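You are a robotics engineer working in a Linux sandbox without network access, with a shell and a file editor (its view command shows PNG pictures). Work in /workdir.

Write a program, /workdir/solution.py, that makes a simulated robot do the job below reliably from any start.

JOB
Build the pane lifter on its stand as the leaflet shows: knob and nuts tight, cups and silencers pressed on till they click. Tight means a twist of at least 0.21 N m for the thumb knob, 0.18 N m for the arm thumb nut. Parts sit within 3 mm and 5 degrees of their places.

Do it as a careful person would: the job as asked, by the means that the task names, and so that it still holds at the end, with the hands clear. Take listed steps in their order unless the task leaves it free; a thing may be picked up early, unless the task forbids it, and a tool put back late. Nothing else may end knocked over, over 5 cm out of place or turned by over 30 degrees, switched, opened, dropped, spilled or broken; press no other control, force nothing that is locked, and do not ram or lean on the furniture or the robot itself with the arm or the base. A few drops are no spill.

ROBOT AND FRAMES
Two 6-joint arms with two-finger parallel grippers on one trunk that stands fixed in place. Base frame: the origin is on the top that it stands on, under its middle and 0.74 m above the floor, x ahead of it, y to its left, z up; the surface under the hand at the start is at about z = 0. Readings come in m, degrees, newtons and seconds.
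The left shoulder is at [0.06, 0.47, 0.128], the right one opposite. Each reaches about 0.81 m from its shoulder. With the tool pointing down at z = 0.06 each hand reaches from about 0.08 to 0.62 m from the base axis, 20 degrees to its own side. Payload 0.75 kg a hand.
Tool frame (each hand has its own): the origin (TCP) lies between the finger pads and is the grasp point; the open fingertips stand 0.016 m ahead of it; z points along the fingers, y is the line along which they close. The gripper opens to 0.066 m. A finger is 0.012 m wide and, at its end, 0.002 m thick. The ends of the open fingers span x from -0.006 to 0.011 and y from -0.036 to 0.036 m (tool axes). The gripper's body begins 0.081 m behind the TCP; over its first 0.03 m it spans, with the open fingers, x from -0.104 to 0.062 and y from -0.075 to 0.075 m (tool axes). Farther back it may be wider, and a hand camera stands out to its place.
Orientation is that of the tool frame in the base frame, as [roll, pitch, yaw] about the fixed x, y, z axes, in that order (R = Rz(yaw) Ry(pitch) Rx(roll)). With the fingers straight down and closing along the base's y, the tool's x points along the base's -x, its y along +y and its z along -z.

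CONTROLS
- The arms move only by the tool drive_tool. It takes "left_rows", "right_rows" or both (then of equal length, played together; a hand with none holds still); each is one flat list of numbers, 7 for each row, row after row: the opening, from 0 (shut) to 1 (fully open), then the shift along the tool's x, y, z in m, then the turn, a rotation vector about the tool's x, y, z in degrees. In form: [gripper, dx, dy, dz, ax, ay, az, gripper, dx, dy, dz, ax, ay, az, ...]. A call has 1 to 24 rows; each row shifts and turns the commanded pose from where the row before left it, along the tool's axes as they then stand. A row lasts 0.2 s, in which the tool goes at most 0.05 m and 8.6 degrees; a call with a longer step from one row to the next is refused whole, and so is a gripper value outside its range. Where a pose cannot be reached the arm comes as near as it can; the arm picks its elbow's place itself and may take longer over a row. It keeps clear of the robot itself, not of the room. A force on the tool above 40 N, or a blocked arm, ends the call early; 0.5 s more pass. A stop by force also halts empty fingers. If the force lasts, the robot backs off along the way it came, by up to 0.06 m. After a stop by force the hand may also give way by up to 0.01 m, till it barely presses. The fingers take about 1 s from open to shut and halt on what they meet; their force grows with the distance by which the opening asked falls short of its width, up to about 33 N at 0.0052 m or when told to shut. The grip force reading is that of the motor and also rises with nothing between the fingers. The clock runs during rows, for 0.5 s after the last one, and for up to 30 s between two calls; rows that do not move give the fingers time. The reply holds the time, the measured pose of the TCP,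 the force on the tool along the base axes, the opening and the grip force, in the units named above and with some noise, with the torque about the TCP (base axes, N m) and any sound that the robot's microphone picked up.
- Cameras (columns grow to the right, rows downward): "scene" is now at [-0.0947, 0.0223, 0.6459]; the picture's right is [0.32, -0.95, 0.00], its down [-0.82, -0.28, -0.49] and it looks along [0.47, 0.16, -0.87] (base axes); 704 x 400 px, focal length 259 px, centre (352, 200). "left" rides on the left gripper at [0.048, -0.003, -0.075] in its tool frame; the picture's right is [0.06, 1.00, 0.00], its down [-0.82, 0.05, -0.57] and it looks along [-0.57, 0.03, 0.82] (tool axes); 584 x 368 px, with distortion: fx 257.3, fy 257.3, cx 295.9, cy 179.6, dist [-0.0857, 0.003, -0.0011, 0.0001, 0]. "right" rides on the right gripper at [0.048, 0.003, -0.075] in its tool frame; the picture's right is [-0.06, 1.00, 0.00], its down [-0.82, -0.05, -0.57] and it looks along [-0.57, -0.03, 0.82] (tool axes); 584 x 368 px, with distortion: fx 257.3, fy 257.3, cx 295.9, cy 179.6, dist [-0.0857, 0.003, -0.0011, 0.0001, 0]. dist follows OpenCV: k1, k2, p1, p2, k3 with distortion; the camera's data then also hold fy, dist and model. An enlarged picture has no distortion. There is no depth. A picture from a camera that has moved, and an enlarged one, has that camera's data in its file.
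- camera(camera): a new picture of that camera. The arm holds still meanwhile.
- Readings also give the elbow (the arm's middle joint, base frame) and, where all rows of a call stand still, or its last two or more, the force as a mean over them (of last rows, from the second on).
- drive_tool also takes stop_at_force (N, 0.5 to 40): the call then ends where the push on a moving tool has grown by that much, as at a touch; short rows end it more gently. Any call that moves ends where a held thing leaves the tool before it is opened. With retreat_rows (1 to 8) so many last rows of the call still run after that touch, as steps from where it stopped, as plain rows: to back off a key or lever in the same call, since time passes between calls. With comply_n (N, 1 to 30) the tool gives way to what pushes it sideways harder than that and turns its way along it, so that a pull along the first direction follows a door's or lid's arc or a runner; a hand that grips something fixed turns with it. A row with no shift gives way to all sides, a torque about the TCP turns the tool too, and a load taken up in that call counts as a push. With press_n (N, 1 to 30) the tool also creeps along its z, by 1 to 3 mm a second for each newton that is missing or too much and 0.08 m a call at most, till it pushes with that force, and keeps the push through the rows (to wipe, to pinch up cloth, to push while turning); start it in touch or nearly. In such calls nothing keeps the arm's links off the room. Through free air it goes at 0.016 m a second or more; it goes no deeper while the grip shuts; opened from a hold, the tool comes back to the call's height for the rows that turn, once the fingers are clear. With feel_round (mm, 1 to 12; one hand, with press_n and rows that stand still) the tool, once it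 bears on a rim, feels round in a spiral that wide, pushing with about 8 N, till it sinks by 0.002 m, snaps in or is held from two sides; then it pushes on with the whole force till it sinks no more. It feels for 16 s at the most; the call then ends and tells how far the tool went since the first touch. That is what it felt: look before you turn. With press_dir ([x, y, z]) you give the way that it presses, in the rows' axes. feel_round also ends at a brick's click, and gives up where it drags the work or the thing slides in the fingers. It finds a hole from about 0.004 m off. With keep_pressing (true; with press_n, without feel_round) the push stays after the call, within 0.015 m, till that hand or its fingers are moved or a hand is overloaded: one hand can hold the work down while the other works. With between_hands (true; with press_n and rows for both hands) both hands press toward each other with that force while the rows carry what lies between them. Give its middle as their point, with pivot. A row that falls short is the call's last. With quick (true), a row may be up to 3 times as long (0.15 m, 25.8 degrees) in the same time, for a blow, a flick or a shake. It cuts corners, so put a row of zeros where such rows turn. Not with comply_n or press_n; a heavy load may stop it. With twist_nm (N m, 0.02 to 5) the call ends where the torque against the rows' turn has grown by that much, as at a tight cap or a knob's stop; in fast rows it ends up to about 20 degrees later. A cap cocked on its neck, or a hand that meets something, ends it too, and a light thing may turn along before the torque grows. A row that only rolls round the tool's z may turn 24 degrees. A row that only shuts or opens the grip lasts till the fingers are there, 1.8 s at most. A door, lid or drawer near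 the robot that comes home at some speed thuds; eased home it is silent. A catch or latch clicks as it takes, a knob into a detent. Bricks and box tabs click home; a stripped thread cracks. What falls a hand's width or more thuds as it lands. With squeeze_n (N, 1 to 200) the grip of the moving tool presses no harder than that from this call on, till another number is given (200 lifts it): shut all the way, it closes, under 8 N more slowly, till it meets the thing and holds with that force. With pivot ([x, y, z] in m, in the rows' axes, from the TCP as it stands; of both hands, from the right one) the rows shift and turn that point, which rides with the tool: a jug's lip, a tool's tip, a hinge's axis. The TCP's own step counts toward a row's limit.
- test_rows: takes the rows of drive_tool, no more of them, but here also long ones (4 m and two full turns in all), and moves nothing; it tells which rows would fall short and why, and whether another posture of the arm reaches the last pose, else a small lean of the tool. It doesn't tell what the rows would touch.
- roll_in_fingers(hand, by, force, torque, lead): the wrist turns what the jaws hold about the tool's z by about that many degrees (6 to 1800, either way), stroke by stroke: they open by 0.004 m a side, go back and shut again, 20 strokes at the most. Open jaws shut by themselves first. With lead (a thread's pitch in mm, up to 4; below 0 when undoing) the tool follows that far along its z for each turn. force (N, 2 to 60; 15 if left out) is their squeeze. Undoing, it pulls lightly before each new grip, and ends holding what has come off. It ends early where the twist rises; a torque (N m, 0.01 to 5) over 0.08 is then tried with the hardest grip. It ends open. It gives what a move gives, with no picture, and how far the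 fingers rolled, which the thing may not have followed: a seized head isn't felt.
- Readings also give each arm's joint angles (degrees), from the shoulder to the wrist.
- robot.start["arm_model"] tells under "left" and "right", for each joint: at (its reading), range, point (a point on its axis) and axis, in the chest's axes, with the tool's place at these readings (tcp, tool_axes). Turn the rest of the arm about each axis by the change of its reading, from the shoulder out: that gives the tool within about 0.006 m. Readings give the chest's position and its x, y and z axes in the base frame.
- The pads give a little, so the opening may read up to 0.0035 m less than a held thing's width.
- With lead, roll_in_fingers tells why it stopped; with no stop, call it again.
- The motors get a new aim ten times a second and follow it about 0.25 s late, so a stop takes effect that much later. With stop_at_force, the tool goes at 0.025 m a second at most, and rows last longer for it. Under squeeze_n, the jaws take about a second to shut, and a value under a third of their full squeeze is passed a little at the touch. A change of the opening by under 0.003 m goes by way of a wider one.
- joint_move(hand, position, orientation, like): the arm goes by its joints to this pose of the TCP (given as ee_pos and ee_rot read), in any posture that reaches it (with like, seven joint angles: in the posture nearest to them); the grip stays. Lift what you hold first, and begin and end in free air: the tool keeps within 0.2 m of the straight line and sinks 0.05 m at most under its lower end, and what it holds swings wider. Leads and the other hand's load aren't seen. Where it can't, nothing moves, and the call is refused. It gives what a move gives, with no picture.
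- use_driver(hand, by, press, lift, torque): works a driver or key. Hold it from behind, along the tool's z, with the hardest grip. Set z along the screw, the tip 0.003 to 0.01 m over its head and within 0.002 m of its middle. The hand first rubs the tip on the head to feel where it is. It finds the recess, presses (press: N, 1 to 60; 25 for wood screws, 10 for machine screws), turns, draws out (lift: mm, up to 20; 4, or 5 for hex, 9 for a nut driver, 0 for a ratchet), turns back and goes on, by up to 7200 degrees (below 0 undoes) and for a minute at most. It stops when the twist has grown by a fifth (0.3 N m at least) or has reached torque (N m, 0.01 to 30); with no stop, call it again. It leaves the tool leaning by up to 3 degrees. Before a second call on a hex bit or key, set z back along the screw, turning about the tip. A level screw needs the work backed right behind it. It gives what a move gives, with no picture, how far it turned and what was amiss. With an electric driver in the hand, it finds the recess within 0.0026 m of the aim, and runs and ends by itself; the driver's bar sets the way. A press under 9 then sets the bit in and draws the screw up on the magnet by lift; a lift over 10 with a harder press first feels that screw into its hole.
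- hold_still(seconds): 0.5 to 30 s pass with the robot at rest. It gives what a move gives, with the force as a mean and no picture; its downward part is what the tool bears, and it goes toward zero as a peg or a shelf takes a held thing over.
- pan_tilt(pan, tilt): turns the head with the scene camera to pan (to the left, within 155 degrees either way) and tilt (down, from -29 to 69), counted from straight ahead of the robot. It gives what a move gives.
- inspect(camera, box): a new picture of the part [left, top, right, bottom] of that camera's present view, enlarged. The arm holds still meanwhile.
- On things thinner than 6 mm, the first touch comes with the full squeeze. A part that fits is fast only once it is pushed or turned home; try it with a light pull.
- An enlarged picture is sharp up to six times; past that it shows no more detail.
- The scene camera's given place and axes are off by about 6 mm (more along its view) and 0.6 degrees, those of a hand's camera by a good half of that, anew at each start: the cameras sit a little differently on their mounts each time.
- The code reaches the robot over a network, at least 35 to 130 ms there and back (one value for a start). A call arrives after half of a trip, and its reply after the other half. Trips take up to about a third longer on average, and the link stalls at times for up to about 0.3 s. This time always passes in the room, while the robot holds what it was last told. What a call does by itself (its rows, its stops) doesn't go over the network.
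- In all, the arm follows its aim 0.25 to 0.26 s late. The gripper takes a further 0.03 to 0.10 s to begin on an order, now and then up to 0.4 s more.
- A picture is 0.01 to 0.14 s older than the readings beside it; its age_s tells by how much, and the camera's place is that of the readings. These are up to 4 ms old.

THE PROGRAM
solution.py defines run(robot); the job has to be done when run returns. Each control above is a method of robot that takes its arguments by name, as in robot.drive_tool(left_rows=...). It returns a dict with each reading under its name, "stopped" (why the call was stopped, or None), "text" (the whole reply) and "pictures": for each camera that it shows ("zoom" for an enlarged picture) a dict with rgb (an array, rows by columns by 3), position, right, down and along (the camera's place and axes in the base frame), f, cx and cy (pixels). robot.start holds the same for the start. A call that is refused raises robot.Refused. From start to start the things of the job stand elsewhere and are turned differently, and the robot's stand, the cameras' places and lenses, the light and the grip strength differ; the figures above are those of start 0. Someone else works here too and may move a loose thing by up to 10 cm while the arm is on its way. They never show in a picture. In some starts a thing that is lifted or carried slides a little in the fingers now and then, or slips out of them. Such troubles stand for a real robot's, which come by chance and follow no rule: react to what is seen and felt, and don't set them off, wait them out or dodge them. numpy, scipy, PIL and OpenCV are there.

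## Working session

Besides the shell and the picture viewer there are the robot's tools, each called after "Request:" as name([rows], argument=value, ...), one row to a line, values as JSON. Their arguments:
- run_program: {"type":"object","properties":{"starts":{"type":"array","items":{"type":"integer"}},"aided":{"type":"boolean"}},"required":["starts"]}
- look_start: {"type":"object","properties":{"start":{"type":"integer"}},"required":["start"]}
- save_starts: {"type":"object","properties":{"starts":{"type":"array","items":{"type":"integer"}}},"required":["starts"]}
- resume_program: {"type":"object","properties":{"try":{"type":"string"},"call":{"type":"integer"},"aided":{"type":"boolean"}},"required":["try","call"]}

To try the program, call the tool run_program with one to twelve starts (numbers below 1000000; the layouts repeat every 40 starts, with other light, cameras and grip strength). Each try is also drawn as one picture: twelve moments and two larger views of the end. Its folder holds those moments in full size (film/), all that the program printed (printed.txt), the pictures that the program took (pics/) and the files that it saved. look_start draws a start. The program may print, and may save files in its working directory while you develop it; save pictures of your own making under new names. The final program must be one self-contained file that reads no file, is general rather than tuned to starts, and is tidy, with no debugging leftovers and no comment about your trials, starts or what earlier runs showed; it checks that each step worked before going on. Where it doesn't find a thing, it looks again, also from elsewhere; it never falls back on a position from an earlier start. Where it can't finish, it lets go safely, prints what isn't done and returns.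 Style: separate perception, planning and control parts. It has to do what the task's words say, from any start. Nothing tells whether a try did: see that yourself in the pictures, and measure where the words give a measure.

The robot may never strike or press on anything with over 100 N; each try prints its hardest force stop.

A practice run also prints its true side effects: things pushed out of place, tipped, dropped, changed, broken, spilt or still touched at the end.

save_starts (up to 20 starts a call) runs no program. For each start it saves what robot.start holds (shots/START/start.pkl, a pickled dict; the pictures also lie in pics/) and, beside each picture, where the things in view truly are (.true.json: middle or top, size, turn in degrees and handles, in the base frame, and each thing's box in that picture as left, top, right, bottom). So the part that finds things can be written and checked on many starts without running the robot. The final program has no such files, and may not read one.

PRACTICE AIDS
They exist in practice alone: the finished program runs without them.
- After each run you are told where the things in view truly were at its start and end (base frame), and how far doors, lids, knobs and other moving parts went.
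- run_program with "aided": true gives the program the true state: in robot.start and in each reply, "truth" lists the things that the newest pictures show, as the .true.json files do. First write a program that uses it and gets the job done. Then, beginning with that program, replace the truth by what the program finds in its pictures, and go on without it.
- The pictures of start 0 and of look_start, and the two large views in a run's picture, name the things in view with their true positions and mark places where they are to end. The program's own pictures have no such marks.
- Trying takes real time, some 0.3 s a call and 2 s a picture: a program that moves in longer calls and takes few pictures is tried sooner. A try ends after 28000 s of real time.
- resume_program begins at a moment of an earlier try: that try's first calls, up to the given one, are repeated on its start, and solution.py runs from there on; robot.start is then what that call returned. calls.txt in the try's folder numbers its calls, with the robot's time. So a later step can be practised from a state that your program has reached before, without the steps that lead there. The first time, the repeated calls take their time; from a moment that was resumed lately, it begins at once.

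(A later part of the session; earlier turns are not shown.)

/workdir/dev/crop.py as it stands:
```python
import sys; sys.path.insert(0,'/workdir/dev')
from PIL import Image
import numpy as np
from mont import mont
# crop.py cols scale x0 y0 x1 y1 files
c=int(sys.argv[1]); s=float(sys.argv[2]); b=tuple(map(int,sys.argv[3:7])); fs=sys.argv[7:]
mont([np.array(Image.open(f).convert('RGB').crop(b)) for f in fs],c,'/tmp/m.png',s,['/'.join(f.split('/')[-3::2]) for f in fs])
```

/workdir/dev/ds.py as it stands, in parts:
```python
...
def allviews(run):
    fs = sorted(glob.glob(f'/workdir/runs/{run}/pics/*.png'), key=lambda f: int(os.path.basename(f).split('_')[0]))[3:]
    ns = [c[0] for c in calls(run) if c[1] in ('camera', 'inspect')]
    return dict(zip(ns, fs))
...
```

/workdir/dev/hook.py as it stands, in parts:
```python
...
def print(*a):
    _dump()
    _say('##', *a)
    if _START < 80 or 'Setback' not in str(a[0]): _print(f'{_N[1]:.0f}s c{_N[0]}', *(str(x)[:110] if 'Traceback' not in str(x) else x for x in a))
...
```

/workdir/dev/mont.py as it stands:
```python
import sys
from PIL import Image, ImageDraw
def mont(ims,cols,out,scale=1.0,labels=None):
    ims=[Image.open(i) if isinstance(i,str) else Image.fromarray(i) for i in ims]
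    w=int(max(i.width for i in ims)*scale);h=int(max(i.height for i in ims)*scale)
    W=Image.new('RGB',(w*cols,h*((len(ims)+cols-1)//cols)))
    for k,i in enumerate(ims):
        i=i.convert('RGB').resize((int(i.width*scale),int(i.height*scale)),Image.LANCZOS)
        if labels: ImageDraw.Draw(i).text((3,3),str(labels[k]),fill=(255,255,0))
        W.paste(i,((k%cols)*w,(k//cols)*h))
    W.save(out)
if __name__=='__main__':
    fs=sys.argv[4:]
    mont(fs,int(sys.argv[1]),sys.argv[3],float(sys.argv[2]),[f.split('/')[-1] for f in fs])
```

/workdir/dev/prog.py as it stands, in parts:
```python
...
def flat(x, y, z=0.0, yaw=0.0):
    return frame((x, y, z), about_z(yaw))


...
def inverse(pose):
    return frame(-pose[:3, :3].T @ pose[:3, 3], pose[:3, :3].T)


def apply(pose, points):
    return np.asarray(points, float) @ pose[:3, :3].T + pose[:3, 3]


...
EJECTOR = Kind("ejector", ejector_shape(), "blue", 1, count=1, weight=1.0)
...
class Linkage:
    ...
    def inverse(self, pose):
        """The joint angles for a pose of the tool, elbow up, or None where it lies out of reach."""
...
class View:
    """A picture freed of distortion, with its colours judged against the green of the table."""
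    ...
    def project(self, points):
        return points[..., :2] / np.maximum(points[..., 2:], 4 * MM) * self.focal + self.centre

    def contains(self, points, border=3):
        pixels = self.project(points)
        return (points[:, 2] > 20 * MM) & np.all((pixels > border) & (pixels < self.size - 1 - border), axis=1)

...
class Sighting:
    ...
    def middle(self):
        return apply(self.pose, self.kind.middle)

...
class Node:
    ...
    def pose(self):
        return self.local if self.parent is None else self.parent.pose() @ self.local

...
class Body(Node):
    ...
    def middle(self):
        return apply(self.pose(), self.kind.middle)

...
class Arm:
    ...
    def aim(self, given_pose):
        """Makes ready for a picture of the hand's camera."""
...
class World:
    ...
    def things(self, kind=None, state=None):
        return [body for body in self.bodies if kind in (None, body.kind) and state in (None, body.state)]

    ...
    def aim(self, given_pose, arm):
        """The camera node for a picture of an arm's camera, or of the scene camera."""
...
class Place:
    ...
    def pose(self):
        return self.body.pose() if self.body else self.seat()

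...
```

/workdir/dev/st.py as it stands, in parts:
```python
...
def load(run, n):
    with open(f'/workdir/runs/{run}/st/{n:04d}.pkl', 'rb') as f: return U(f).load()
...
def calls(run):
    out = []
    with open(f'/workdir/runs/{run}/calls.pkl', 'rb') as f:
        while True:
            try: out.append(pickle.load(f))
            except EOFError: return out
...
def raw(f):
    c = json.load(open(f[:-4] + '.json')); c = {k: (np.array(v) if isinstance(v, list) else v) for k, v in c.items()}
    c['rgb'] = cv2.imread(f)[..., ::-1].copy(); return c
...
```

```bash
cd /workdir/dev; ./ev 041_start139 0 | tr ';' '\n' | grep -n "PICK sil" | head -1;  ./ev 041_start139 0 | tr ';' '\n' | awk '/PICK sil/{f=1} f' | head -64 | paste -sd';'
```

```text
126:c959 PICK sil upright right [ 369 -192 19] lean 30
c959 PICK sil upright right [ 369 -192 19] lean 30;c969 MOUNT left sil right [361 74 74];c992 ## the left sil does not click;c995 MOUNT left sil right [361 73 75];c1018 ## the left sil does not click;c1021 PUT upright [ 140 -200] lean 30;c1038 PICK sil upright left [ 140 -197 20] lean 30;c1055 MOUNT left sil left [361 73 75];c1056 INJECT sil row 6;c1057 ## the left arm was stopped: the held thing left the tool;c1058 forget sil held [ 137 -168 135];c1068 add sil lying [ 231 -123 ];c1072 PICK sil lying right [ 284 -173 7] lean 0;c1083 PUT lying [102 -50 ] lean 0;c1099 PICK sil lying left [119 -39 7] lean 45;c1113 PUT upright [220 240] lean 45;c1128 PICK sil upright left [221 238 20 ] lean 0;c1138 MOUNT left sil left [361 74 75];c1163 ## the left sil does not click;c1166 MOUNT left sil left [361 73 75];c1218 ## the left sil does not click;c1221 PUT upright [220 240] lean 1;c1236 PICK sil upright left [220 239 20] lean 0;c1246 MOUNT left sil left [361 73 75];c1271 ## the left sil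 does not click;c1274 MOUNT left sil left [361 73 75];c1299 ## the left sil does not click;c1302 PUT upright [220 240] lean 1;c1317 PICK sil upright left [219 239 20 ] lean 0;c1327 MOUNT left sil left [361 73 75];c1352 ## the left sil does not click;c1355 MOUNT left sil left [361 73 75];c1380 ## the left sil does not click;c1383 PUT upright [220 240] lean 1;c1398 PICK sil upright left [219 239 20 ] lean 0;c1408 MOUNT left sil left [361 73 75];c1433 ## the left sil does not click;c1436 MOUNT left sil left [361 73 75];c1460 ## the left sil does not click;c1463 PUT upright [220 240] lean 1;c1478 PICK sil upright left [219 239 20 ] lean 0;c1490 MOUNT left sil left [361 73 75];c1491 INJECT sil row 0;c1492 ## the left arm was stopped: the held thing left the tool;c1493 forget sil held [225 229 118];c1496 add sil lying [214 255];c1496 PICK sil lying left [214 255 7] lean 0;c1508 PUT lying [200 240] lean 0;c1510 refind held [ 4 0 12] -89 rx0 w14 -> held [ 4 0 12] -84 rx-0 w14.6;c1523 ## Stopping: the left sil would not go on;c1525 ## Not done: left sil, right sil, far left sleeve, near left sleeve, far right sleev
```

```bash
cd /workdir/dev; ./lg 041_start122 252 285 200; cat > cl.py <<'E'
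from st import *
run, a, b, side = sys.argv[1], int(sys.argv[2]), int(sys.argv[3]), sys.argv[4]
for c in calls(run):
    if a<=c[0]<=b and side+'_ee_pos' in c[3] and c[1] != 'camera':
        k=c[2]; r=c[3]; rows=k.get(side+'_rows')
        print(c[0], c[1][:5], len(rows)//7 if rows else '', np.array(r[side+'_ee_pos'])*1000, np.array(r[side+'_joint angles']), 'F', r[side+'_ft_force'], 'w', r[side+'_gripper_width'], (r.get('stopped') or '')[:40])
E
python3 cl.py 041_start122 252 275 right
```

```text
c252  look l F0.99 bea^0.72 sta0.85 eje^0.99 arm0.87 arm0.76 cup0.94 
c252 DONE ejector aside 0.5 h -0.3 ang 0.2
c252 PICK thumb knob upright right [ 570.5 -280.7   13.1] lean 0  cpu 95
c255  look r F0.95 kno0.83 
c259  look r F0.95 kno0.96 
c263  reach 1.0/2.4 1.0/2.5 1.0/2.5 1.0/2.5
c266 PUT upright  [140. -40.] lean 0
c267 INJECT thumb knob row 9
c268 ## Setback: the right arm was stopped: the held thing left the tool
c269  forget thumb knob held [ 468.9 -152.7   87.7]
c271 ## Setback while backing off: the right arm fell short of its route
c273 ## A look was given up: the right arm fell short of its route
c275 ## A look was given up: the right arm fell short of its route
c277 ## A look was given up: the right arm fell short of its route
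c279 STOP stopped in row 16 (right hand): the arm was blocked; the commanded pose is now the measured one
c279 ## No view from there: the right arm was stopped: stopped in row 16 (right hand): the arm was blocked; the commanded pose is now the measured one
c281 ## No view from there: the right arm fell short of its route
c283 ## No view from there: the right arm fell short of its route
c285 ## No view from there: the right arm fell short of its route
253 drive  [ 317.6 -470.9  293.3] [  0.7 -17.6   0.   95.8  -1.3 102.5  -2.7] F [-0.5, 0.3, 0.1] w 0.0395 
254 drive 15 [ 571.6 -279.6   59.3] [21.  44.1  0.  54.2 -1.7 82.4 17.3] F [1.1, 0.8, 4.3] w 0.0435 
256 joint  [ 572.4 -281.5   42. ] [20.8 44.9  0.  56.  -1.5 79.8 17.1] F [0.2, -0.2, 3.0] w 0.0435 
257 joint  [ 572.2 -281.    28.9] [20.7 45.6  0.  57.2 -1.4 78.  16.5] F [1.9, 1.5, 4.7] w 0.0435 
258 joint  [ 572.4 -281.5   19.5] [20.7 46.4  0.  57.6 -1.5 77.  16.6] F [2.3, 1.0, 4.3] w 0.0435 
260 joint  [ 571.5 -280.7   15.8] [20.8 46.3  0.  58.5 -1.5 75.9 16.7] F [8.1, 3.7, 12.6] w 0.0435 
261 joint  [ 571.6 -280.7   15.9] [20.8 46.3  0.  58.6 -1.5 75.9 16.7] F [0.5, 0.9, 10.0] w 0.0435 
262 joint  [ 571.6 -280.7   15.9] [20.8 46.3  0.  58.6 -1.5 75.9 16.7] F [0.7, 0.4, 9.6] w 0.0435 
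263 joint  [ 571.6 -280.7   15.9] [20.8 46.3  0.  58.6 -1.5 75.9 16.7] F [0.1, 0.5, 8.8] w 0.0435 
264 joint  [ 571.5 -280.8   16.4] [20.8 46.3  0.  58.4 -1.5 76.1 16.7] F [-8.0, -4.1, -1.7] w 0.0435 
265 drive 1 [ 571.8 -280.8   17.2] [20.8 46.3  0.  58.3 -1.5 76.2 16.7] F [-9.6, -3.5, -0.1] w 0.0307 
266 drive 3 [ 572.1 -280.7   61.6] [20.8 44.1  0.  53.7 -1.5 83.  16.7] F [3.4, 0.4, -4.3] w 0.0307 
269 joint  [ 473.4 -146.8   91.3] [ 39.6  63.7   0.   12.2  -5.1 122.2 -13.2] F [-2.5, -1.5, 2.7] w 0.0 
270 drive 1 [ 473.7 -147.2   91.3] [ 39.6  63.8   0.   12.1  -5.3 122.2 -13.2] F [-0.7, -1.1, 1.1] w 0.0121 
271 drive 3 [ 473.8 -148.2  128.8] [ 39.7  63.9   0.    3.5  -5.8 126.6 -13.8] F [21.8, 17.8, 4.3] w 0.0121 
272 joint  [ 473.8 -148.6  129. ] [ 39.7  63.6   0.    4.   -5.9 126.5 -13.8] F [12.0, 10.4, 4.3] w 0.0121 
273 drive 16 [ 473.8 -148.6  129. ] [ 39.7  63.6   0.    4.2  -5.9 126.4 -13.8] F [6.7, 5.5, 1.9] w 0.0121 
274 joint  [ 474.  -148.5  128.9] [ 39.7  63.4   0.    4.5  -5.9 126.2 -13.7] F [-5.4, -4.8, -4.9] w 0.0121 
275 drive 16 [ 474.3 -148.1  127.5] [ 39.7  63.3   0.    5.   -5.9 125.8 -13.7] F [-6.6, -6.0, -6.5] w 0.0121 
```

```bash
cd /workdir/dev; ./lg 041_start139 969 993 190; ./lg 041_start139 1138 1164 190
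```

```text
c969 MOUNT left silencer right [361.1  74.1  74.9]
c972  look r sil*1.00 bea^0.95 sta0.97 arm^0.89 arm^0.87 eje^1.00 kno^0.71 held [ 4.4 -0.  10.2] -30.1 rx-0.0 w14.3
c975  reach 0.6/0.3
c976  look r sil*1.00 bea^0.70 arm^0.89 sta1.00 eje^1.00 kno^0.94 nut^0.91 held [4.5 0.  9.9] -30.1 rx0.0 w14.3
c977  reach 0.3/1.0
c983  lower 11.7 -> -2.0: 1.4/-0.8 1.1/-0.0 0.9/-1.0 1.0/0.6 1.2/2.2 1.3/4.0 aside 1.4 h 2.0 ang 0.4 v [-0.   1.3] F [-6.9, -11.3, 3.5]
c983  entered silencer aside 1.4 h 2.0 ang 0.4 v [-0.   1.3] st 0.895
c984  look r sil*1.00 bea^0.65 arm^0.90 sta1.00 eje^0.99 kno^0.97 nut^0.82 held [4.5 0.  9.8] -30.1 rx0.0 w14.3
c988  rub 1.5 d [-0.1 -0.1 -0.1] F [1.8, -0.3, 20.7]
c991  rub 1.5 d [-0.1  0.1  0. ] F [2.7, 0.4, 24.5]
c992 ## Setback: the left silencer does not click
c1138 MOUNT left silencer left [361.2  74.   75.2]
c1140  look l sil*0.95 eje^1.00 sta0.95 nut^0.92 kno^0.82 held [ 3.2  0.  11.6] -0.5 rx0.0 w14.2
c1143  reach 0.6/0.7
c1144  look l sil*0.98 arm^0.93 eje^1.00 sta0.96 kno^0.82 nut^0.91 held [ 3.3  0.  11.3] -0.6 rx0.0 w14.2
c1148  reach 0.6/-0.7 0.5/0.2 1.3/-1.8 0.6/-0.5
c1154  lower 11.7 -> -2.0: 0.5/-2.0 0.4/-0.0 0.4/-0.1 0.6/-2.0 0.7/0.3 0.5/2.0 aside 0.5 h 0.0 ang 0.1 v [-0.4  0.3] F [4.3, -6.1, 12.3]
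c1154  entered silencer aside 0.5 h 0.0 ang 0.1 v [-0.4  0.3] st 0.876
c1155  look l sil*0.93 arm^0.69 bea^0.79 eje^1.00 sta0.85 kno^0.75 nut^0.89 held [ 3.   0.1 12.1] -0.8 rx0.0 w14.2
c1159  rub 1.5 d [ 0.2 -0.1  0. ] F [0.8, -1.7, 20.2]
c1162  rub 1.5 d [ 0.4 -0.2  0.1] F [-4.8, 7.0, 20.5]
c1163 ## Setback: the left silencer does not click
```

```bash
cd /workdir/dev; python3 - <<'E'
from st import *
for c in calls('041_start122'):
    if c[0] == 0: print(c[3]['arm_model']['right']['range'])
    if c[0] in (271,273): print(c[0], np.reshape(c[2]['right_rows'],(-1,7))[:6]*(1,1000,1000,1000,1,1,1)); print(c[3]['text'][:600])
    if c[0] in (279,): print(c[3]['text'][:300])
E
python3 cl.py 041_start122 277 360 right | awk 'NR%6==0' | cut -c1-150
```

```text
[[-175.0, 175.0], [-104.0, 70.0], [0.0, 0.0], [2.0, 178.0], [-175.0, 175.0], [-105.0, 126.0], [-175.0, 175.0]]
271 [[  0.2   9.7  -1.  -28.2   1.6  -6.3   0.4]
 [  0.2   3.8  -0.5 -14.5   0.3  -1.4   0.1]
 [  0.2   3.3  -0.8 -16.1   0.4  -1.7   0.2]]
time: 433.7
left_ee_pos: [0.3181, 0.4712, 0.3001]
left_ee_rot: [-179.6, 0.2, 180.0]
left_ft_force: [3.7, -0.3, 0.9]
left_ft_torque: [0.06, -0.08, 0.01]
left_gripper_width: 0.0437
left_grasp_force: 0.0
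left_joint angles: [-0.6, -17.7, 0.0, 94.6, 0.4, 103.0, -0.6]
left_elbow: [0.0242, 0.4689, 0.4294]
right_ee_pos: [0.4738, -0.1482, 0.1288]
right_ee_rot: [-178.0, -14.7, -129.8]
right_ft_force: [21.8, 17.8, 4.3]
right_ft_torque: [0.28, -0.22, 0.09]
right_gripper_width: 0.0121
right_grasp_force: 0.1
right_joint angles: [39.7, 63.9, 0.0, 3.5, -5.8, 126.6, -13.8]
right_elbow: [0.2881, -0.2818, 0.2107
273 [[  0.2   1.6  -0.8  -6.8   1.   -4.1  -0. ]
 [  0.2  12.4 -13.5  -9.4  -0.3  -0.3   2. ]
 [  0.2  11.8 -13.9  -9.6  -0.3  -0.3   2. ]
 [  0.2  25.3 -24.5 -17.5  -0.6  -0.6   3.9]
 [  0.2  26.2 -23.3 -15.9  -0.6  -0.6   3.9]
 [  0.2  26.9 -22.1 -14.2  -0.5  -0.6   3.9]]
time: 435.8
left_ee_pos: [0.318, 0.4712, 0.3002]
left_ee_rot: [-179.6, 0.2, 180.0]
left_ft_force: [3.0, 0.4, 1.5]
left_ft_torque: [0.06, -0.07, -0.01]
left_gripper_width: 0.0437
left_grasp_force: 0.1
left_joint angles: [-0.6, -17.7, 0.0, 94.6, 0.4, 103.0, -0.6]
left_elbow: [0.0242, 0.4689, 0.4294]
right_ee_pos: [0.4738, -0.1486, 0.129]
right_ee_rot: [-177.9, -14.8, -129.8]
right_ft_force: [6.7, 5.5, 1.9]
right_ft_torque: [0.07, 0.0, 0.01]
right_gripper_width: 0.0121
right_grasp_force: 0.0
right_joint angles: [39.7, 63.6, 0.0, 4.2, -5.9, 126.4, -13.8]
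right_elbow: [0.2854, -0.2822, 0.2088]
righ
time: 445.2
left_ee_pos: [0.3177, 0.4713, 0.3003]
left_ee_rot: [-179.6, 0.2, 180.0]
left_ft_force: [0.2, 0.7, 0.1]
left_mean force: [1.74, -0.34, 0.64]
left_ft_torque: [-0.01, 0.04, 0.02]
left_gripper_width: 0.0437
left_grasp_force: 0.0
left_joint angles: [-0.6, -17.8, 0.0, 94.7, 0.4, 103.0, -0.6]
l
282 joint  [ 531.7 -433.6  355.6] [  5.9  37.9   0.    4.2  -4.4 126.1  -5. ] F [6.0, 1.0, 10.0] w 0.0121 
288 joint  [ 525.1 -433.5  372. ] [  5.9  35.    0.    6.1  -4.1 124.9  -4.7] F [2.8, 0.6, 6.9] w 0.0654 
294 joint  [ 521.4 -433.9  377.6] [  5.9  32.2   0.   10.4  -4.  123.1  -4.7] F [1.2, 0.3, -3.9] w 0.0654 
300 joint  [ 541.9 -377.6  347.5] [ 11.8  39.7   0.    3.2  -2.7 122.8  -4.9] F [8.1, 1.1, 9.6] w 0.0654 
306 joint  [ 536.  -379.8  366.5] [ 11.8  36.7   0.    4.7  -3.1 121.5  -4.9] F [4.9, 1.7, 8.2] w 0.0654 
312 joint  [ 537.6 -379.3  370. ] [ 11.8  33.5   0.   10.8  -2.9 117.8  -4.9] F [2.1, -0.3, -3.0] w 0.0654 
318 joint  [ 521.  -448.4  381.4] [  3.9  31.9   0.   10.2  -3.3 123.   -4.5] F [1.5, -0.5, -5.2] w 0.0654 
324 drive 24 [ 582.5 -478.5  189.7] [  0.1  57.7   0.    2.3  -3.3 126.5 151.6] F [20.6, 0.2, 12.6] w 0.0654 
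330 joint  [404.6 -78.6 177.9] [ 49.5  58.3   0.    3.8  -2.7 126.6 157.5] F [10.3, 12.8, 6.5] w 0.0654 
336 drive 24 [404.6 -78.6 177.9] [ 49.5  58.3   0.    3.9  -2.7 126.5 157.5] F [6.2, 7.6, 3.1] w 0.0654 
342 drive 24 [ 529.7 -450.4  361.4] [  3.1  37.8   0.    2.8  -2.1 126.7   2.6] F [-6.5, -0.1, -9.5] w 0.0654 stopped in row 24 (right hand): the arm 
348 drive 12 [ 523.3 -453.8  377.3] [  2.8  35.5   0.    3.6  -2.3 126.    1.7] F [-6.2, -0.8, -13.0] w 0.0654 stopped in row 12 (right hand): the arm
355 drive 13 [ 517.2 -454.6  391.5] [  2.8  34.    0.    3.2  -2.4 125.6   1.1] F [-1.9, -1.0, -3.3] w 0.0654 
```

```bash
cd /workdir/dev; grep -h "HEARD" ../runs/041_start139/log.txt | cut -c1-100 | tail; python3 crop.py 3 1.6 150 90 440 300 ../runs/041_start139/ov/{0972,0976,0984,1140,1144,1155}.jpg
```

```text
(no output)
```

View /tmp/m.png

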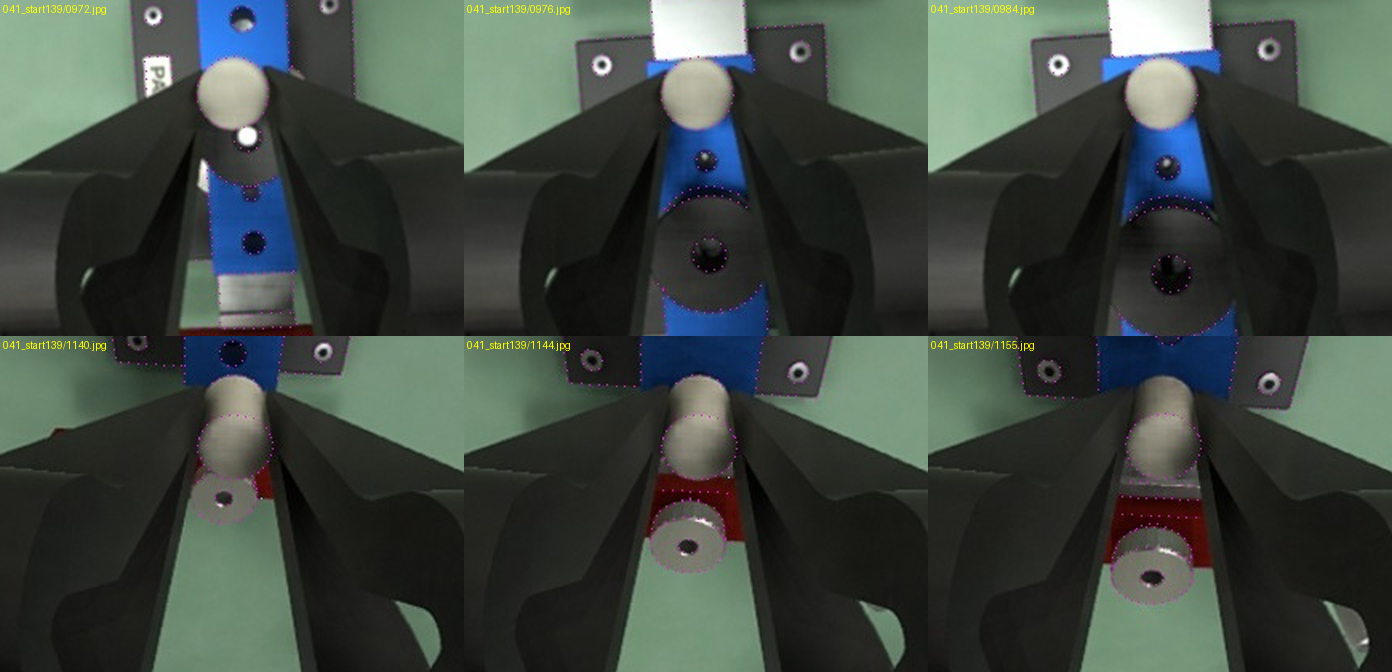

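```bash
cd /workdir/dev; python3 cl.py 041_start139 981 994 right | cut -c1-140;  python3 cl.py 041_start139 1152 1165 left | cut -c1-140; cat > t6.py <<'E'
from st import *
import collections
# at which push did things click?
for run in sorted(os.path.basename(d) for d in glob.glob('/workdir/runs/04[01]_start*') + glob.glob('/workdir/runs/039_start*')):
    try: C = {c[0]: c for c in calls(run)}
    except Exception: continue
    out = []; cur = None; ent = None
    for line in open(f'/workdir/runs/{run}/log.txt'):
        w = line.split()
        if len(w) < 3 or not w[1][1:].isdigit(): continue
        n = int(w[1][1:])
        if w[2] == 'MOUNT': cur = ('s' if 'silencer' in line else 'c' if 'cup' in line else None, 'left' if ' left [' in line else 'right'); ent = None
        if w[2] == 'entered': ent = n
        if w[2] == 'HEARD' and 'snap' in line and cur and cur[0]:
            out.append('%s%s:%.0f' % (cur[0], '-' if ent is None else n - ent - 1, C[n][3][cur[1] + '_ft_force'][2]))
        if 'does not click' in line: out.append(cur[0] + 'FAIL')
    if out: print(run, ' '.join(out))
E
python3 t6.py
```

```text
981 joint  [358.   68.  100.2] [ 56.5  37.6   0.   63.4  17.6  53.1 139. ] F [2.3, 3.8, 4.1] w 0.0143 
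982 joint  [358.2  68.5  97.8] [ 56.5  37.5   0.   64.2  18.   52.  138.8] F [4.8, 5.3, 10.6] w 0.0143 
983 joint  [358.3  68.2  97.9] [ 56.4  37.5   0.   64.1  18.1  52.2 138.7] F [-6.9, -11.3, 3.5] w 0.0143 
985 joint  [358.4  68.1  97.8] [ 56.3  37.5   0.   64.1  18.4  52.3 138.2] F [-7.0, -11.3, 5.9] w 0.0143 
986 joint  [358.6  68.2  97.6] [ 56.3  37.6   0.   64.1  18.5  52.3 138.5] F [4.4, 5.1, 17.4] w 0.0143 
987 joint  [358.7  68.2  97.5] [ 56.3  37.5   0.   64.3  18.5  52.  138.5] F [5.9, 6.5, 21.8] w 0.0143 
988 drive 24 [358.6  68.1  97.5] [ 56.3  37.6   0.   64.   18.5  52.4 138.8] F [1.8, -0.3, 20.7] w 0.0143 
989 joint  [358.7  68.2  97.6] [ 56.3  37.6   0.   64.   18.6  52.3 138.3] F [0.4, -1.8, 14.9] w 0.0143 
990 joint  [358.9  67.9  97.6] [ 56.2  37.6   0.   64.1  18.7  52.3 138.3] F [-1.7, -4.5, 21.3] w 0.0143 
991 drive 24 [359.   67.8  97.5] [ 56.2  37.6   0.   64.1  18.8  52.3 138.5] F [2.7, 0.4, 24.5] w 0.0143 
992 joint  [358.9  67.9  97.9] [ 56.2  37.6   0.   64.   18.8  52.3 138.6] F [0.2, 0.7, -0.4] w 0.0143 
993 joint  [358.9  67.9  98.1] [ 56.2  37.6   0.   64.   18.8  52.4 138.6] F [0.1, 1.2, -1.8] w 0.0143 
994 drive 3 [359.9  68.1 143.7] [ 56.3  36.    0.   58.   16.8  59.3 141.9] F [1.7, 2.3, -6.6] w 0.0143 
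1152 joint  [362.2  76.5 104.5] [ 52.2  31.2   0.   68.4   0.6  82.2 146. ] F [-6.4, 5.7, 0.3] w 0.0142 
1153 joint  [362.3  76.8 102.8] [ 52.2  31.    0.   68.9   0.5  81.5 146. ] F [6.0, -9.5, 8.0] w 0.0142 
1154 joint  [362.5  76.8 102.8] [ 52.2  31.    0.   69.    0.5  81.4 146. ] F [4.3, -6.1, 12.3] w 0.0142 
1156 joint  [362.8  76.8 102.9] [ 52.1  31.    0.   69.    0.8  81.3 145.9] F [6.5, -8.8, 2.7] w 0.0142 
1157 joint  [363.   77.  102.7] [ 52.1  31.    0.   69.    0.8  81.3 145.9] F [-8.7, 12.6, 10.4] w 0.0142 
1158 joint  [363.   76.9 102.7] [ 52.2  31.    0.   68.9   0.6  81.4 146.1] F [-5.1, 6.6, 15.3] w 0.0142 
1159 drive 24 [363.1  76.7 102.7] [ 52.3  31.3   0.   68.5   0.4  81.8 146.4] F [0.8, -1.7, 20.2] w 0.0142 
1160 joint  [362.8  77.  102.8] [ 52.1  30.9   0.   69.1   0.7  81.2 146.2] F [8.9, -11.6, 7.5] w 0.0142 
1161 joint  [363.   77.1 102.7] [ 52.1  31.    0.   68.9   0.6  81.4 146. ] F [-6.5, 10.3, 17.3] w 0.0142 
1162 drive 24 [363.2  76.7 102.6] [ 52.2  31.4   0.   68.3   0.5  82.  146. ] F [-4.8, 7.0, 20.5] w 0.0142 
1163 joint  [363.   76.5 102.8] [ 52.2  31.4   0.   68.3   0.5  82.1 145.9] F [4.9, -5.7, 4.0] w 0.0142 
1164 joint  [363.   76.6 102.9] [ 52.2  31.4   0.   68.3   0.5  82.1 145.9] F [4.3, -6.3, 3.1] w 0.0142 
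1165 drive 3 [363.   75.5 147.8] [ 52.3  30.6   0.   61.    0.5  90.2 146. ] F [2.1, -2.4, -5.3] w 0.0142 
039_start122 s1:1
039_start128 s-:10 sFAIL
039_start131 s-:8
039_start41 s1:-1 s-:11 c-:10 c-:12 c-:11 c-:7
039_start44 s-:6 s-:11 c-:6 c-:8 c-:10 c-:9
039_start46 s-:10 s-:5 c-:8 c1:8 c-:6 c3:3
039_start49 s-:9 s-:11 c-:10 c-:11 c-:12 c-:7
039_start52 s1:7 sFAIL s7:19 c-:5 c1:5 c-:12 c2:18
039_start55 s-:9
039_start58 s-:8 s-:11 c-:7 c-:12 c-:12 c-:6
040_start123 s-:5 s-:5
040_start131 s-:7 s-:13 c-:4 c-:8 c-:9 c-:11
040_start135 s-:12 s-:4 c-:10 cFAIL c-:7 c-:0 c-:6
040_start137 s-:7 s-:5
040_start48 s-:6 s-:5 c-:7 c-:5 c-:8 c-:10
040_start49 s-:10 s-:11 c-:10 c-:7 c-:6 c-:4
040_start55 s-:8 s-:11 c-:6 c-:6 c-:9 c-:11
041_start124 s-:7
041_start139 sFAIL sFAIL sFAIL sFAIL sFAIL sFAIL sFAIL sFAIL sFAIL sFAIL
041_start20 s-:-2 s-:11 c-:9 c1:1 c-:7 c-:8
041_start21 s-:7 s-:-1 c-:3 c-:14 c-:8 c-:3
041_start22 s-:5 s-:11 c-:13 c-:7 c-:6 c-:8
041_start23 s-:9 s-:5 c-:10 c-:6 c-:-4 c-:-4
041_start24 s-:7 s-:6 c-:4 c-:10 c-:9 c-:2
041_start25 s-:5 s-:11 c-:6 c-:12 c-:8 c-:-0
041_start27 s-:12 s-:9 c-:2 c-:7 c-:12 cFAIL c-:6
```

```bash
cd /workdir/dev; ./ev 041_start139 100 420 | tr ';' '\n' | grep -i "eject" | paste -sd';'; echo; ./ev 039_start52 0 | tr ';' '\n' | grep -A3 -B3 "does not click" | paste -sd';'; ./ev 039_start128 0 | tr ';' '\n' | grep -i "ejector\|does not click" | paste -sd';'; ls ../start0/pics ../shots/19 ../shots/19/pics
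```

```text
c113 PICK ejector upright left [452 373 10] lean 0;c124 MOUNT ejector left [360 33 62];c125 INJECT ejector row 3;c127 forget ejector held [470 313 81];c130 add ejector lying [463 328 ];c130 PICK ejector lying left [463 327 15] lean 0;c141 INJECT ejector row 0;c143 forget ejector held [466 320 104];c149 add ejector upright [483 382];c155 PICK ejector upright left [485 382 11 ] lean 0;c166 MOUNT ejector left [360 33 62];c167 INJECT ejector row 9;c169 forget ejector held [491 310 83];c172 add ejector lying [483 299];c172 PICK ejector lying left [483 299 15] lean 0;c174 forget ejector loose [477 307 15];c174 add ejector lying [471 313];c174 ## the ejector is not as it was seen;c177 PICK ejector lying left [471 313 15] lean 0;c204 forget ejector held [221 237 18];c207 add ejector upright [222 247];c207 PICK ejector upright left [222 247 11 ] lean 0;c217 MOUNT ejector left [360 33 62];c219 forget ejector held [224 245 58];c226 add ejector upright [222 245];c232 PICK ejector upright left [222 246 11 ] lean 0;c243 MOUNT ejector left [360 33 62];c244 INJECT ejector row 1;c246 forget ejector held [251 186 107];c249 add ejector upright [234 208];c249 PICK ejector upright left [234 208 11] lean 0;c259 MOUNT ejector left [360 33 62];c293 DONE ejector aside 0 h -0 ang 0.2

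c580 PICK sil upright right [ 334 -349 19] lean 0;c591 MOUNT right sil right [355 -10 74];c595 refind held [ 2 -0 15] 8 rx-1 w14.7;c619 ## the right sil does not click;c622 MOUNT right sil right [355 -10 74];c648 DONE right sil aside 1 h 2 ang 0.8;c648 PICK sleeve upright left [141 -80 12 ] lean 0
c6 add ejector upright [411 235];c113 PICK ejector upright left [415 236 10] lean 0;c125 MOUNT ejector left [310 82 62];c158 DONE ejector aside 0 h -0 ang 0.6;c819 ## the right sil does not click
../shots/19:
pics
start.pkl

../shots/19/pics:
000_left.json
000_left.png
000_left.true.json
000_right.json
000_right.png
000_right.true.json
000_scene.json
000_scene.png
000_scene.true.json

../start0/pics:
000_left.json
000_left.png
000_right.json
000_right.png
000_scene.json
000_scene.png
```

```bash
cd /workdir/dev; cat > zoom.py <<'E'
"""zoom.py run:call ... : enlarged raw pictures"""
from ds import *
from mont import mont
box = tuple(map(int, sys.argv[3:7])); ims=[]; labs=[]
for a in sys.argv[7:]:
    run, n = a.split(':'); V = allviews(run); n = min(k for k in V if k >= int(n))
    ims.append(raw(V[n])['rgb'][box[1]:box[3], box[0]:box[2]]); labs.append(f'{run[4:]} {n}')
mont(ims, int(sys.argv[1]), '/tmp/m.png', float(sys.argv[2]), labs)
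E
python3 zoom.py 3 1.5 140 20 450 250 041_start139:114 041_start139:131 041_start139:156 041_start139:178 041_start139:208 041_start139:250
```

```text
(no output)
```

View /tmp/m.png

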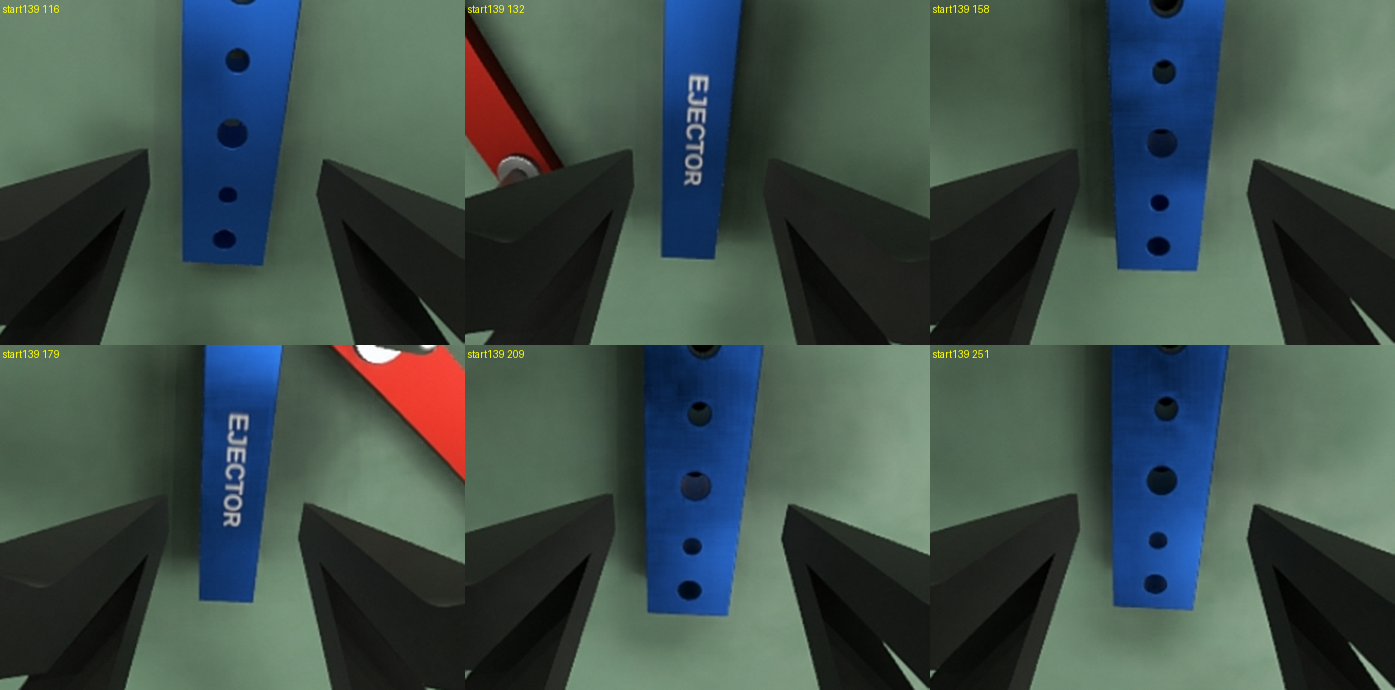

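```bash
cd /workdir/dev; python3 - <<'E'
from st import *
for c in calls('041_start122'):
    if c[0] in (273,313): print(c[0], len(c[2]['right_rows'])//7, c[3]['time'], [l for l in c[3]['text'].split('\n') if not l.startswith(('left_','right_','chest','head'))])
    if c[0] in (272,312): print(c[0], c[3]['time'], c[2])
E
grep -l "fell short" ../runs/0[34]*/log.txt; python3 - <<'E'
from ds import *
from mont import mont
ims=[];labs=[]
for run, dump, lo, hi in (('041_start139', 127, 6, 12), ('041_start139', 1057, 1058, 1075), ('041_start26', 390, 348, 365)):
    P = load(run, dump); W = P.world; V = allviews(run); e = W.things(EJECTOR)[0]
    if dump == 127: e.parent=None; e.local = flat(.452,.371,0,0)
    for n, f in V.items():
        if lo<=n<=hi and 'zoom' in f:
            v = View(raw(f)); cam = W.aim(v.given_pose, None); p = apply(inverse(cam.pose()), e.middle()[None])
            if v.contains(p, 60)[0]:
                u = v.project(p)[0].astype(int); ims.append(cv2.resize(v.rgb[u[1]-60:u[1]+60, max(u[0]-80,0):u[0]+80], (480,360), interpolation=cv2.INTER_CUBIC)); labs.append(f'{run} {n}'); break
mont(ims,3,'/tmp/m.png',1,labs)
E
```

```text
272 434.9 {'hand': 'right', 'position': [0.47400846425593157, -0.14802273207531522, 0.1433057108745581], 'orientation': [-177.66534881701713, -13.018162638564213, -129.83139951347235], 'like': [39.65642937103988, 62.506639968895854, 0.0, 3.0745977373504574, -5.804120233050995, 126.66792227797906, -13.746985645438308]}
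273 16 435.8 ['time: 435.8', 'right hand out of reach, approached as far as the arm can: row 1 (row 1: joint 5 at its end (1 is at the shoulder); short by 0.007 m and 4.0 degrees)', "right joints allow a turn about the tool's z of: [180.0, -160.0]"]
312 482.9 {'hand': 'right', 'position': [0.5302515354692539, -0.38048608953656166, 0.3848915915040312], 'orientation': [-176.28903882181385, 19.847185427037342, -164.56282314163175], 'like': [11.814836083817195, 35.12293829951506, 0.0, 3.8628972045517203, -2.886595989063965, 120.9508130801917, -4.895609277937905]}
313 13 483.8 ['time: 483.8', 'right hand out of reach, approached as far as the arm can: row 1 (row 1: joint 3 at its end (1 is at the shoulder); short by 0.004 m and 3.0 degrees)', "right joints allow a turn about the tool's z of: [180.0, -170.0]", 'stops so far: 2']
../runs/041_start122/log.txtTraceback (most recent call last):
  File "<stdin>", line 5, in <module>
  File "/workdir/dev/st.py", line 12, in load
    with open(f'/workdir/runs/{run}/st/{n:04d}.pkl', 'rb') as f: return U(f).load()
         ~~~~^^^^^^^^^^^^^^^^^^^^^^^^^^^^^^^^^^^^^^^^^^^^^
FileNotFoundError: [Errno 2] No such file or directory: '/workdir/runs/041_start139/st/0127.pkl'
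```

View /tmp/m.png

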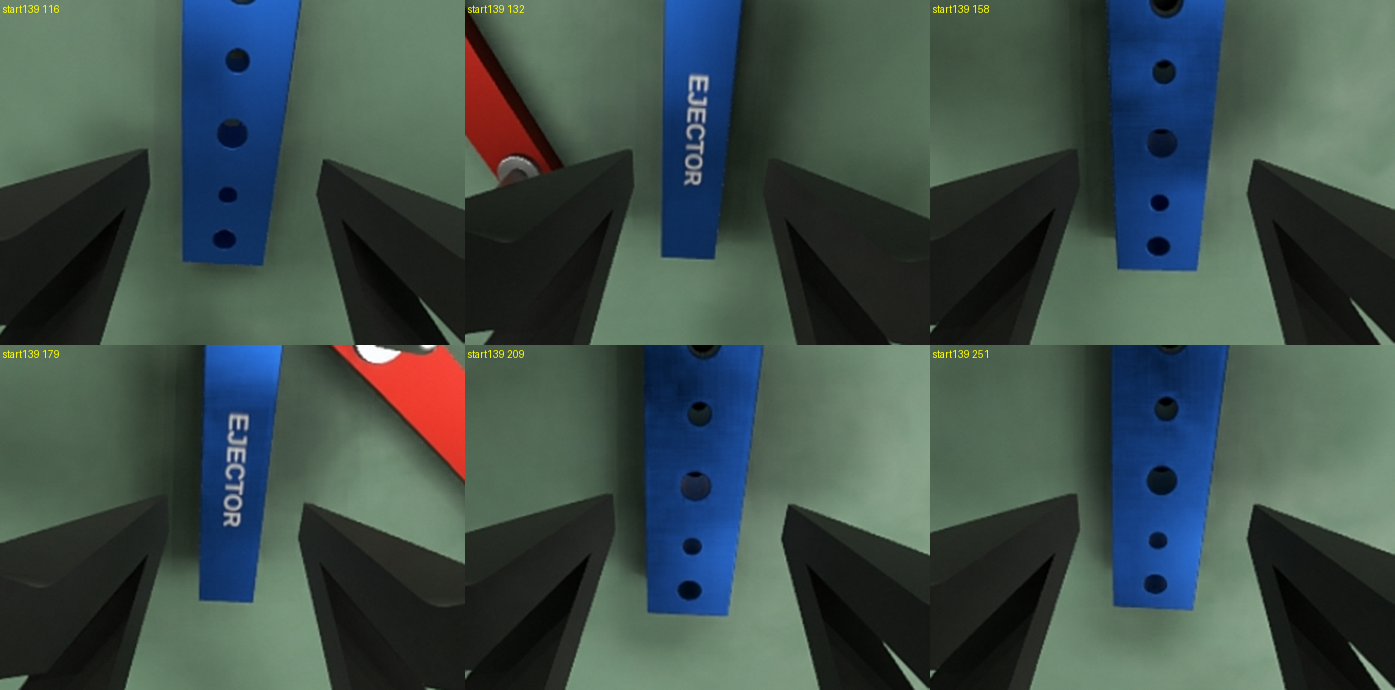

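```bash
cd /workdir; ls; wc -l parts/*.py; cat build.py; diff -r parts parts_041 && echo same
```

```text
build.py
dev
parts
parts_037
parts_038
parts_039
parts_040
parts_041
pics
runs
shots
solution.py
src
start0
   276 parts/a_geom.py
   261 parts/b_models.py
   394 parts/c_vision.py
   410 parts/d_world.py
   496 parts/e_plan.py
   152 parts/f_control.py
   515 parts/g_job.py
  2504 total
import glob,sys
def build(hook=None,out='solution.py'):
    s='\n\n'.join(open(f).read() for f in sorted(glob.glob('/workdir/parts/*.py')))
    open('/workdir/dev/prog.py','w').write(s)
    if hook: s+='\n\n'+open(hook).read()
    if out: open('/workdir/'+out,'w').write(s)
if __name__=='__main__':
    a=sys.argv[1:]
    build(a[0] if a and a[0] not in('none','final') else None, None if not a or a[0]=='none' else 'solution.py')
same
```

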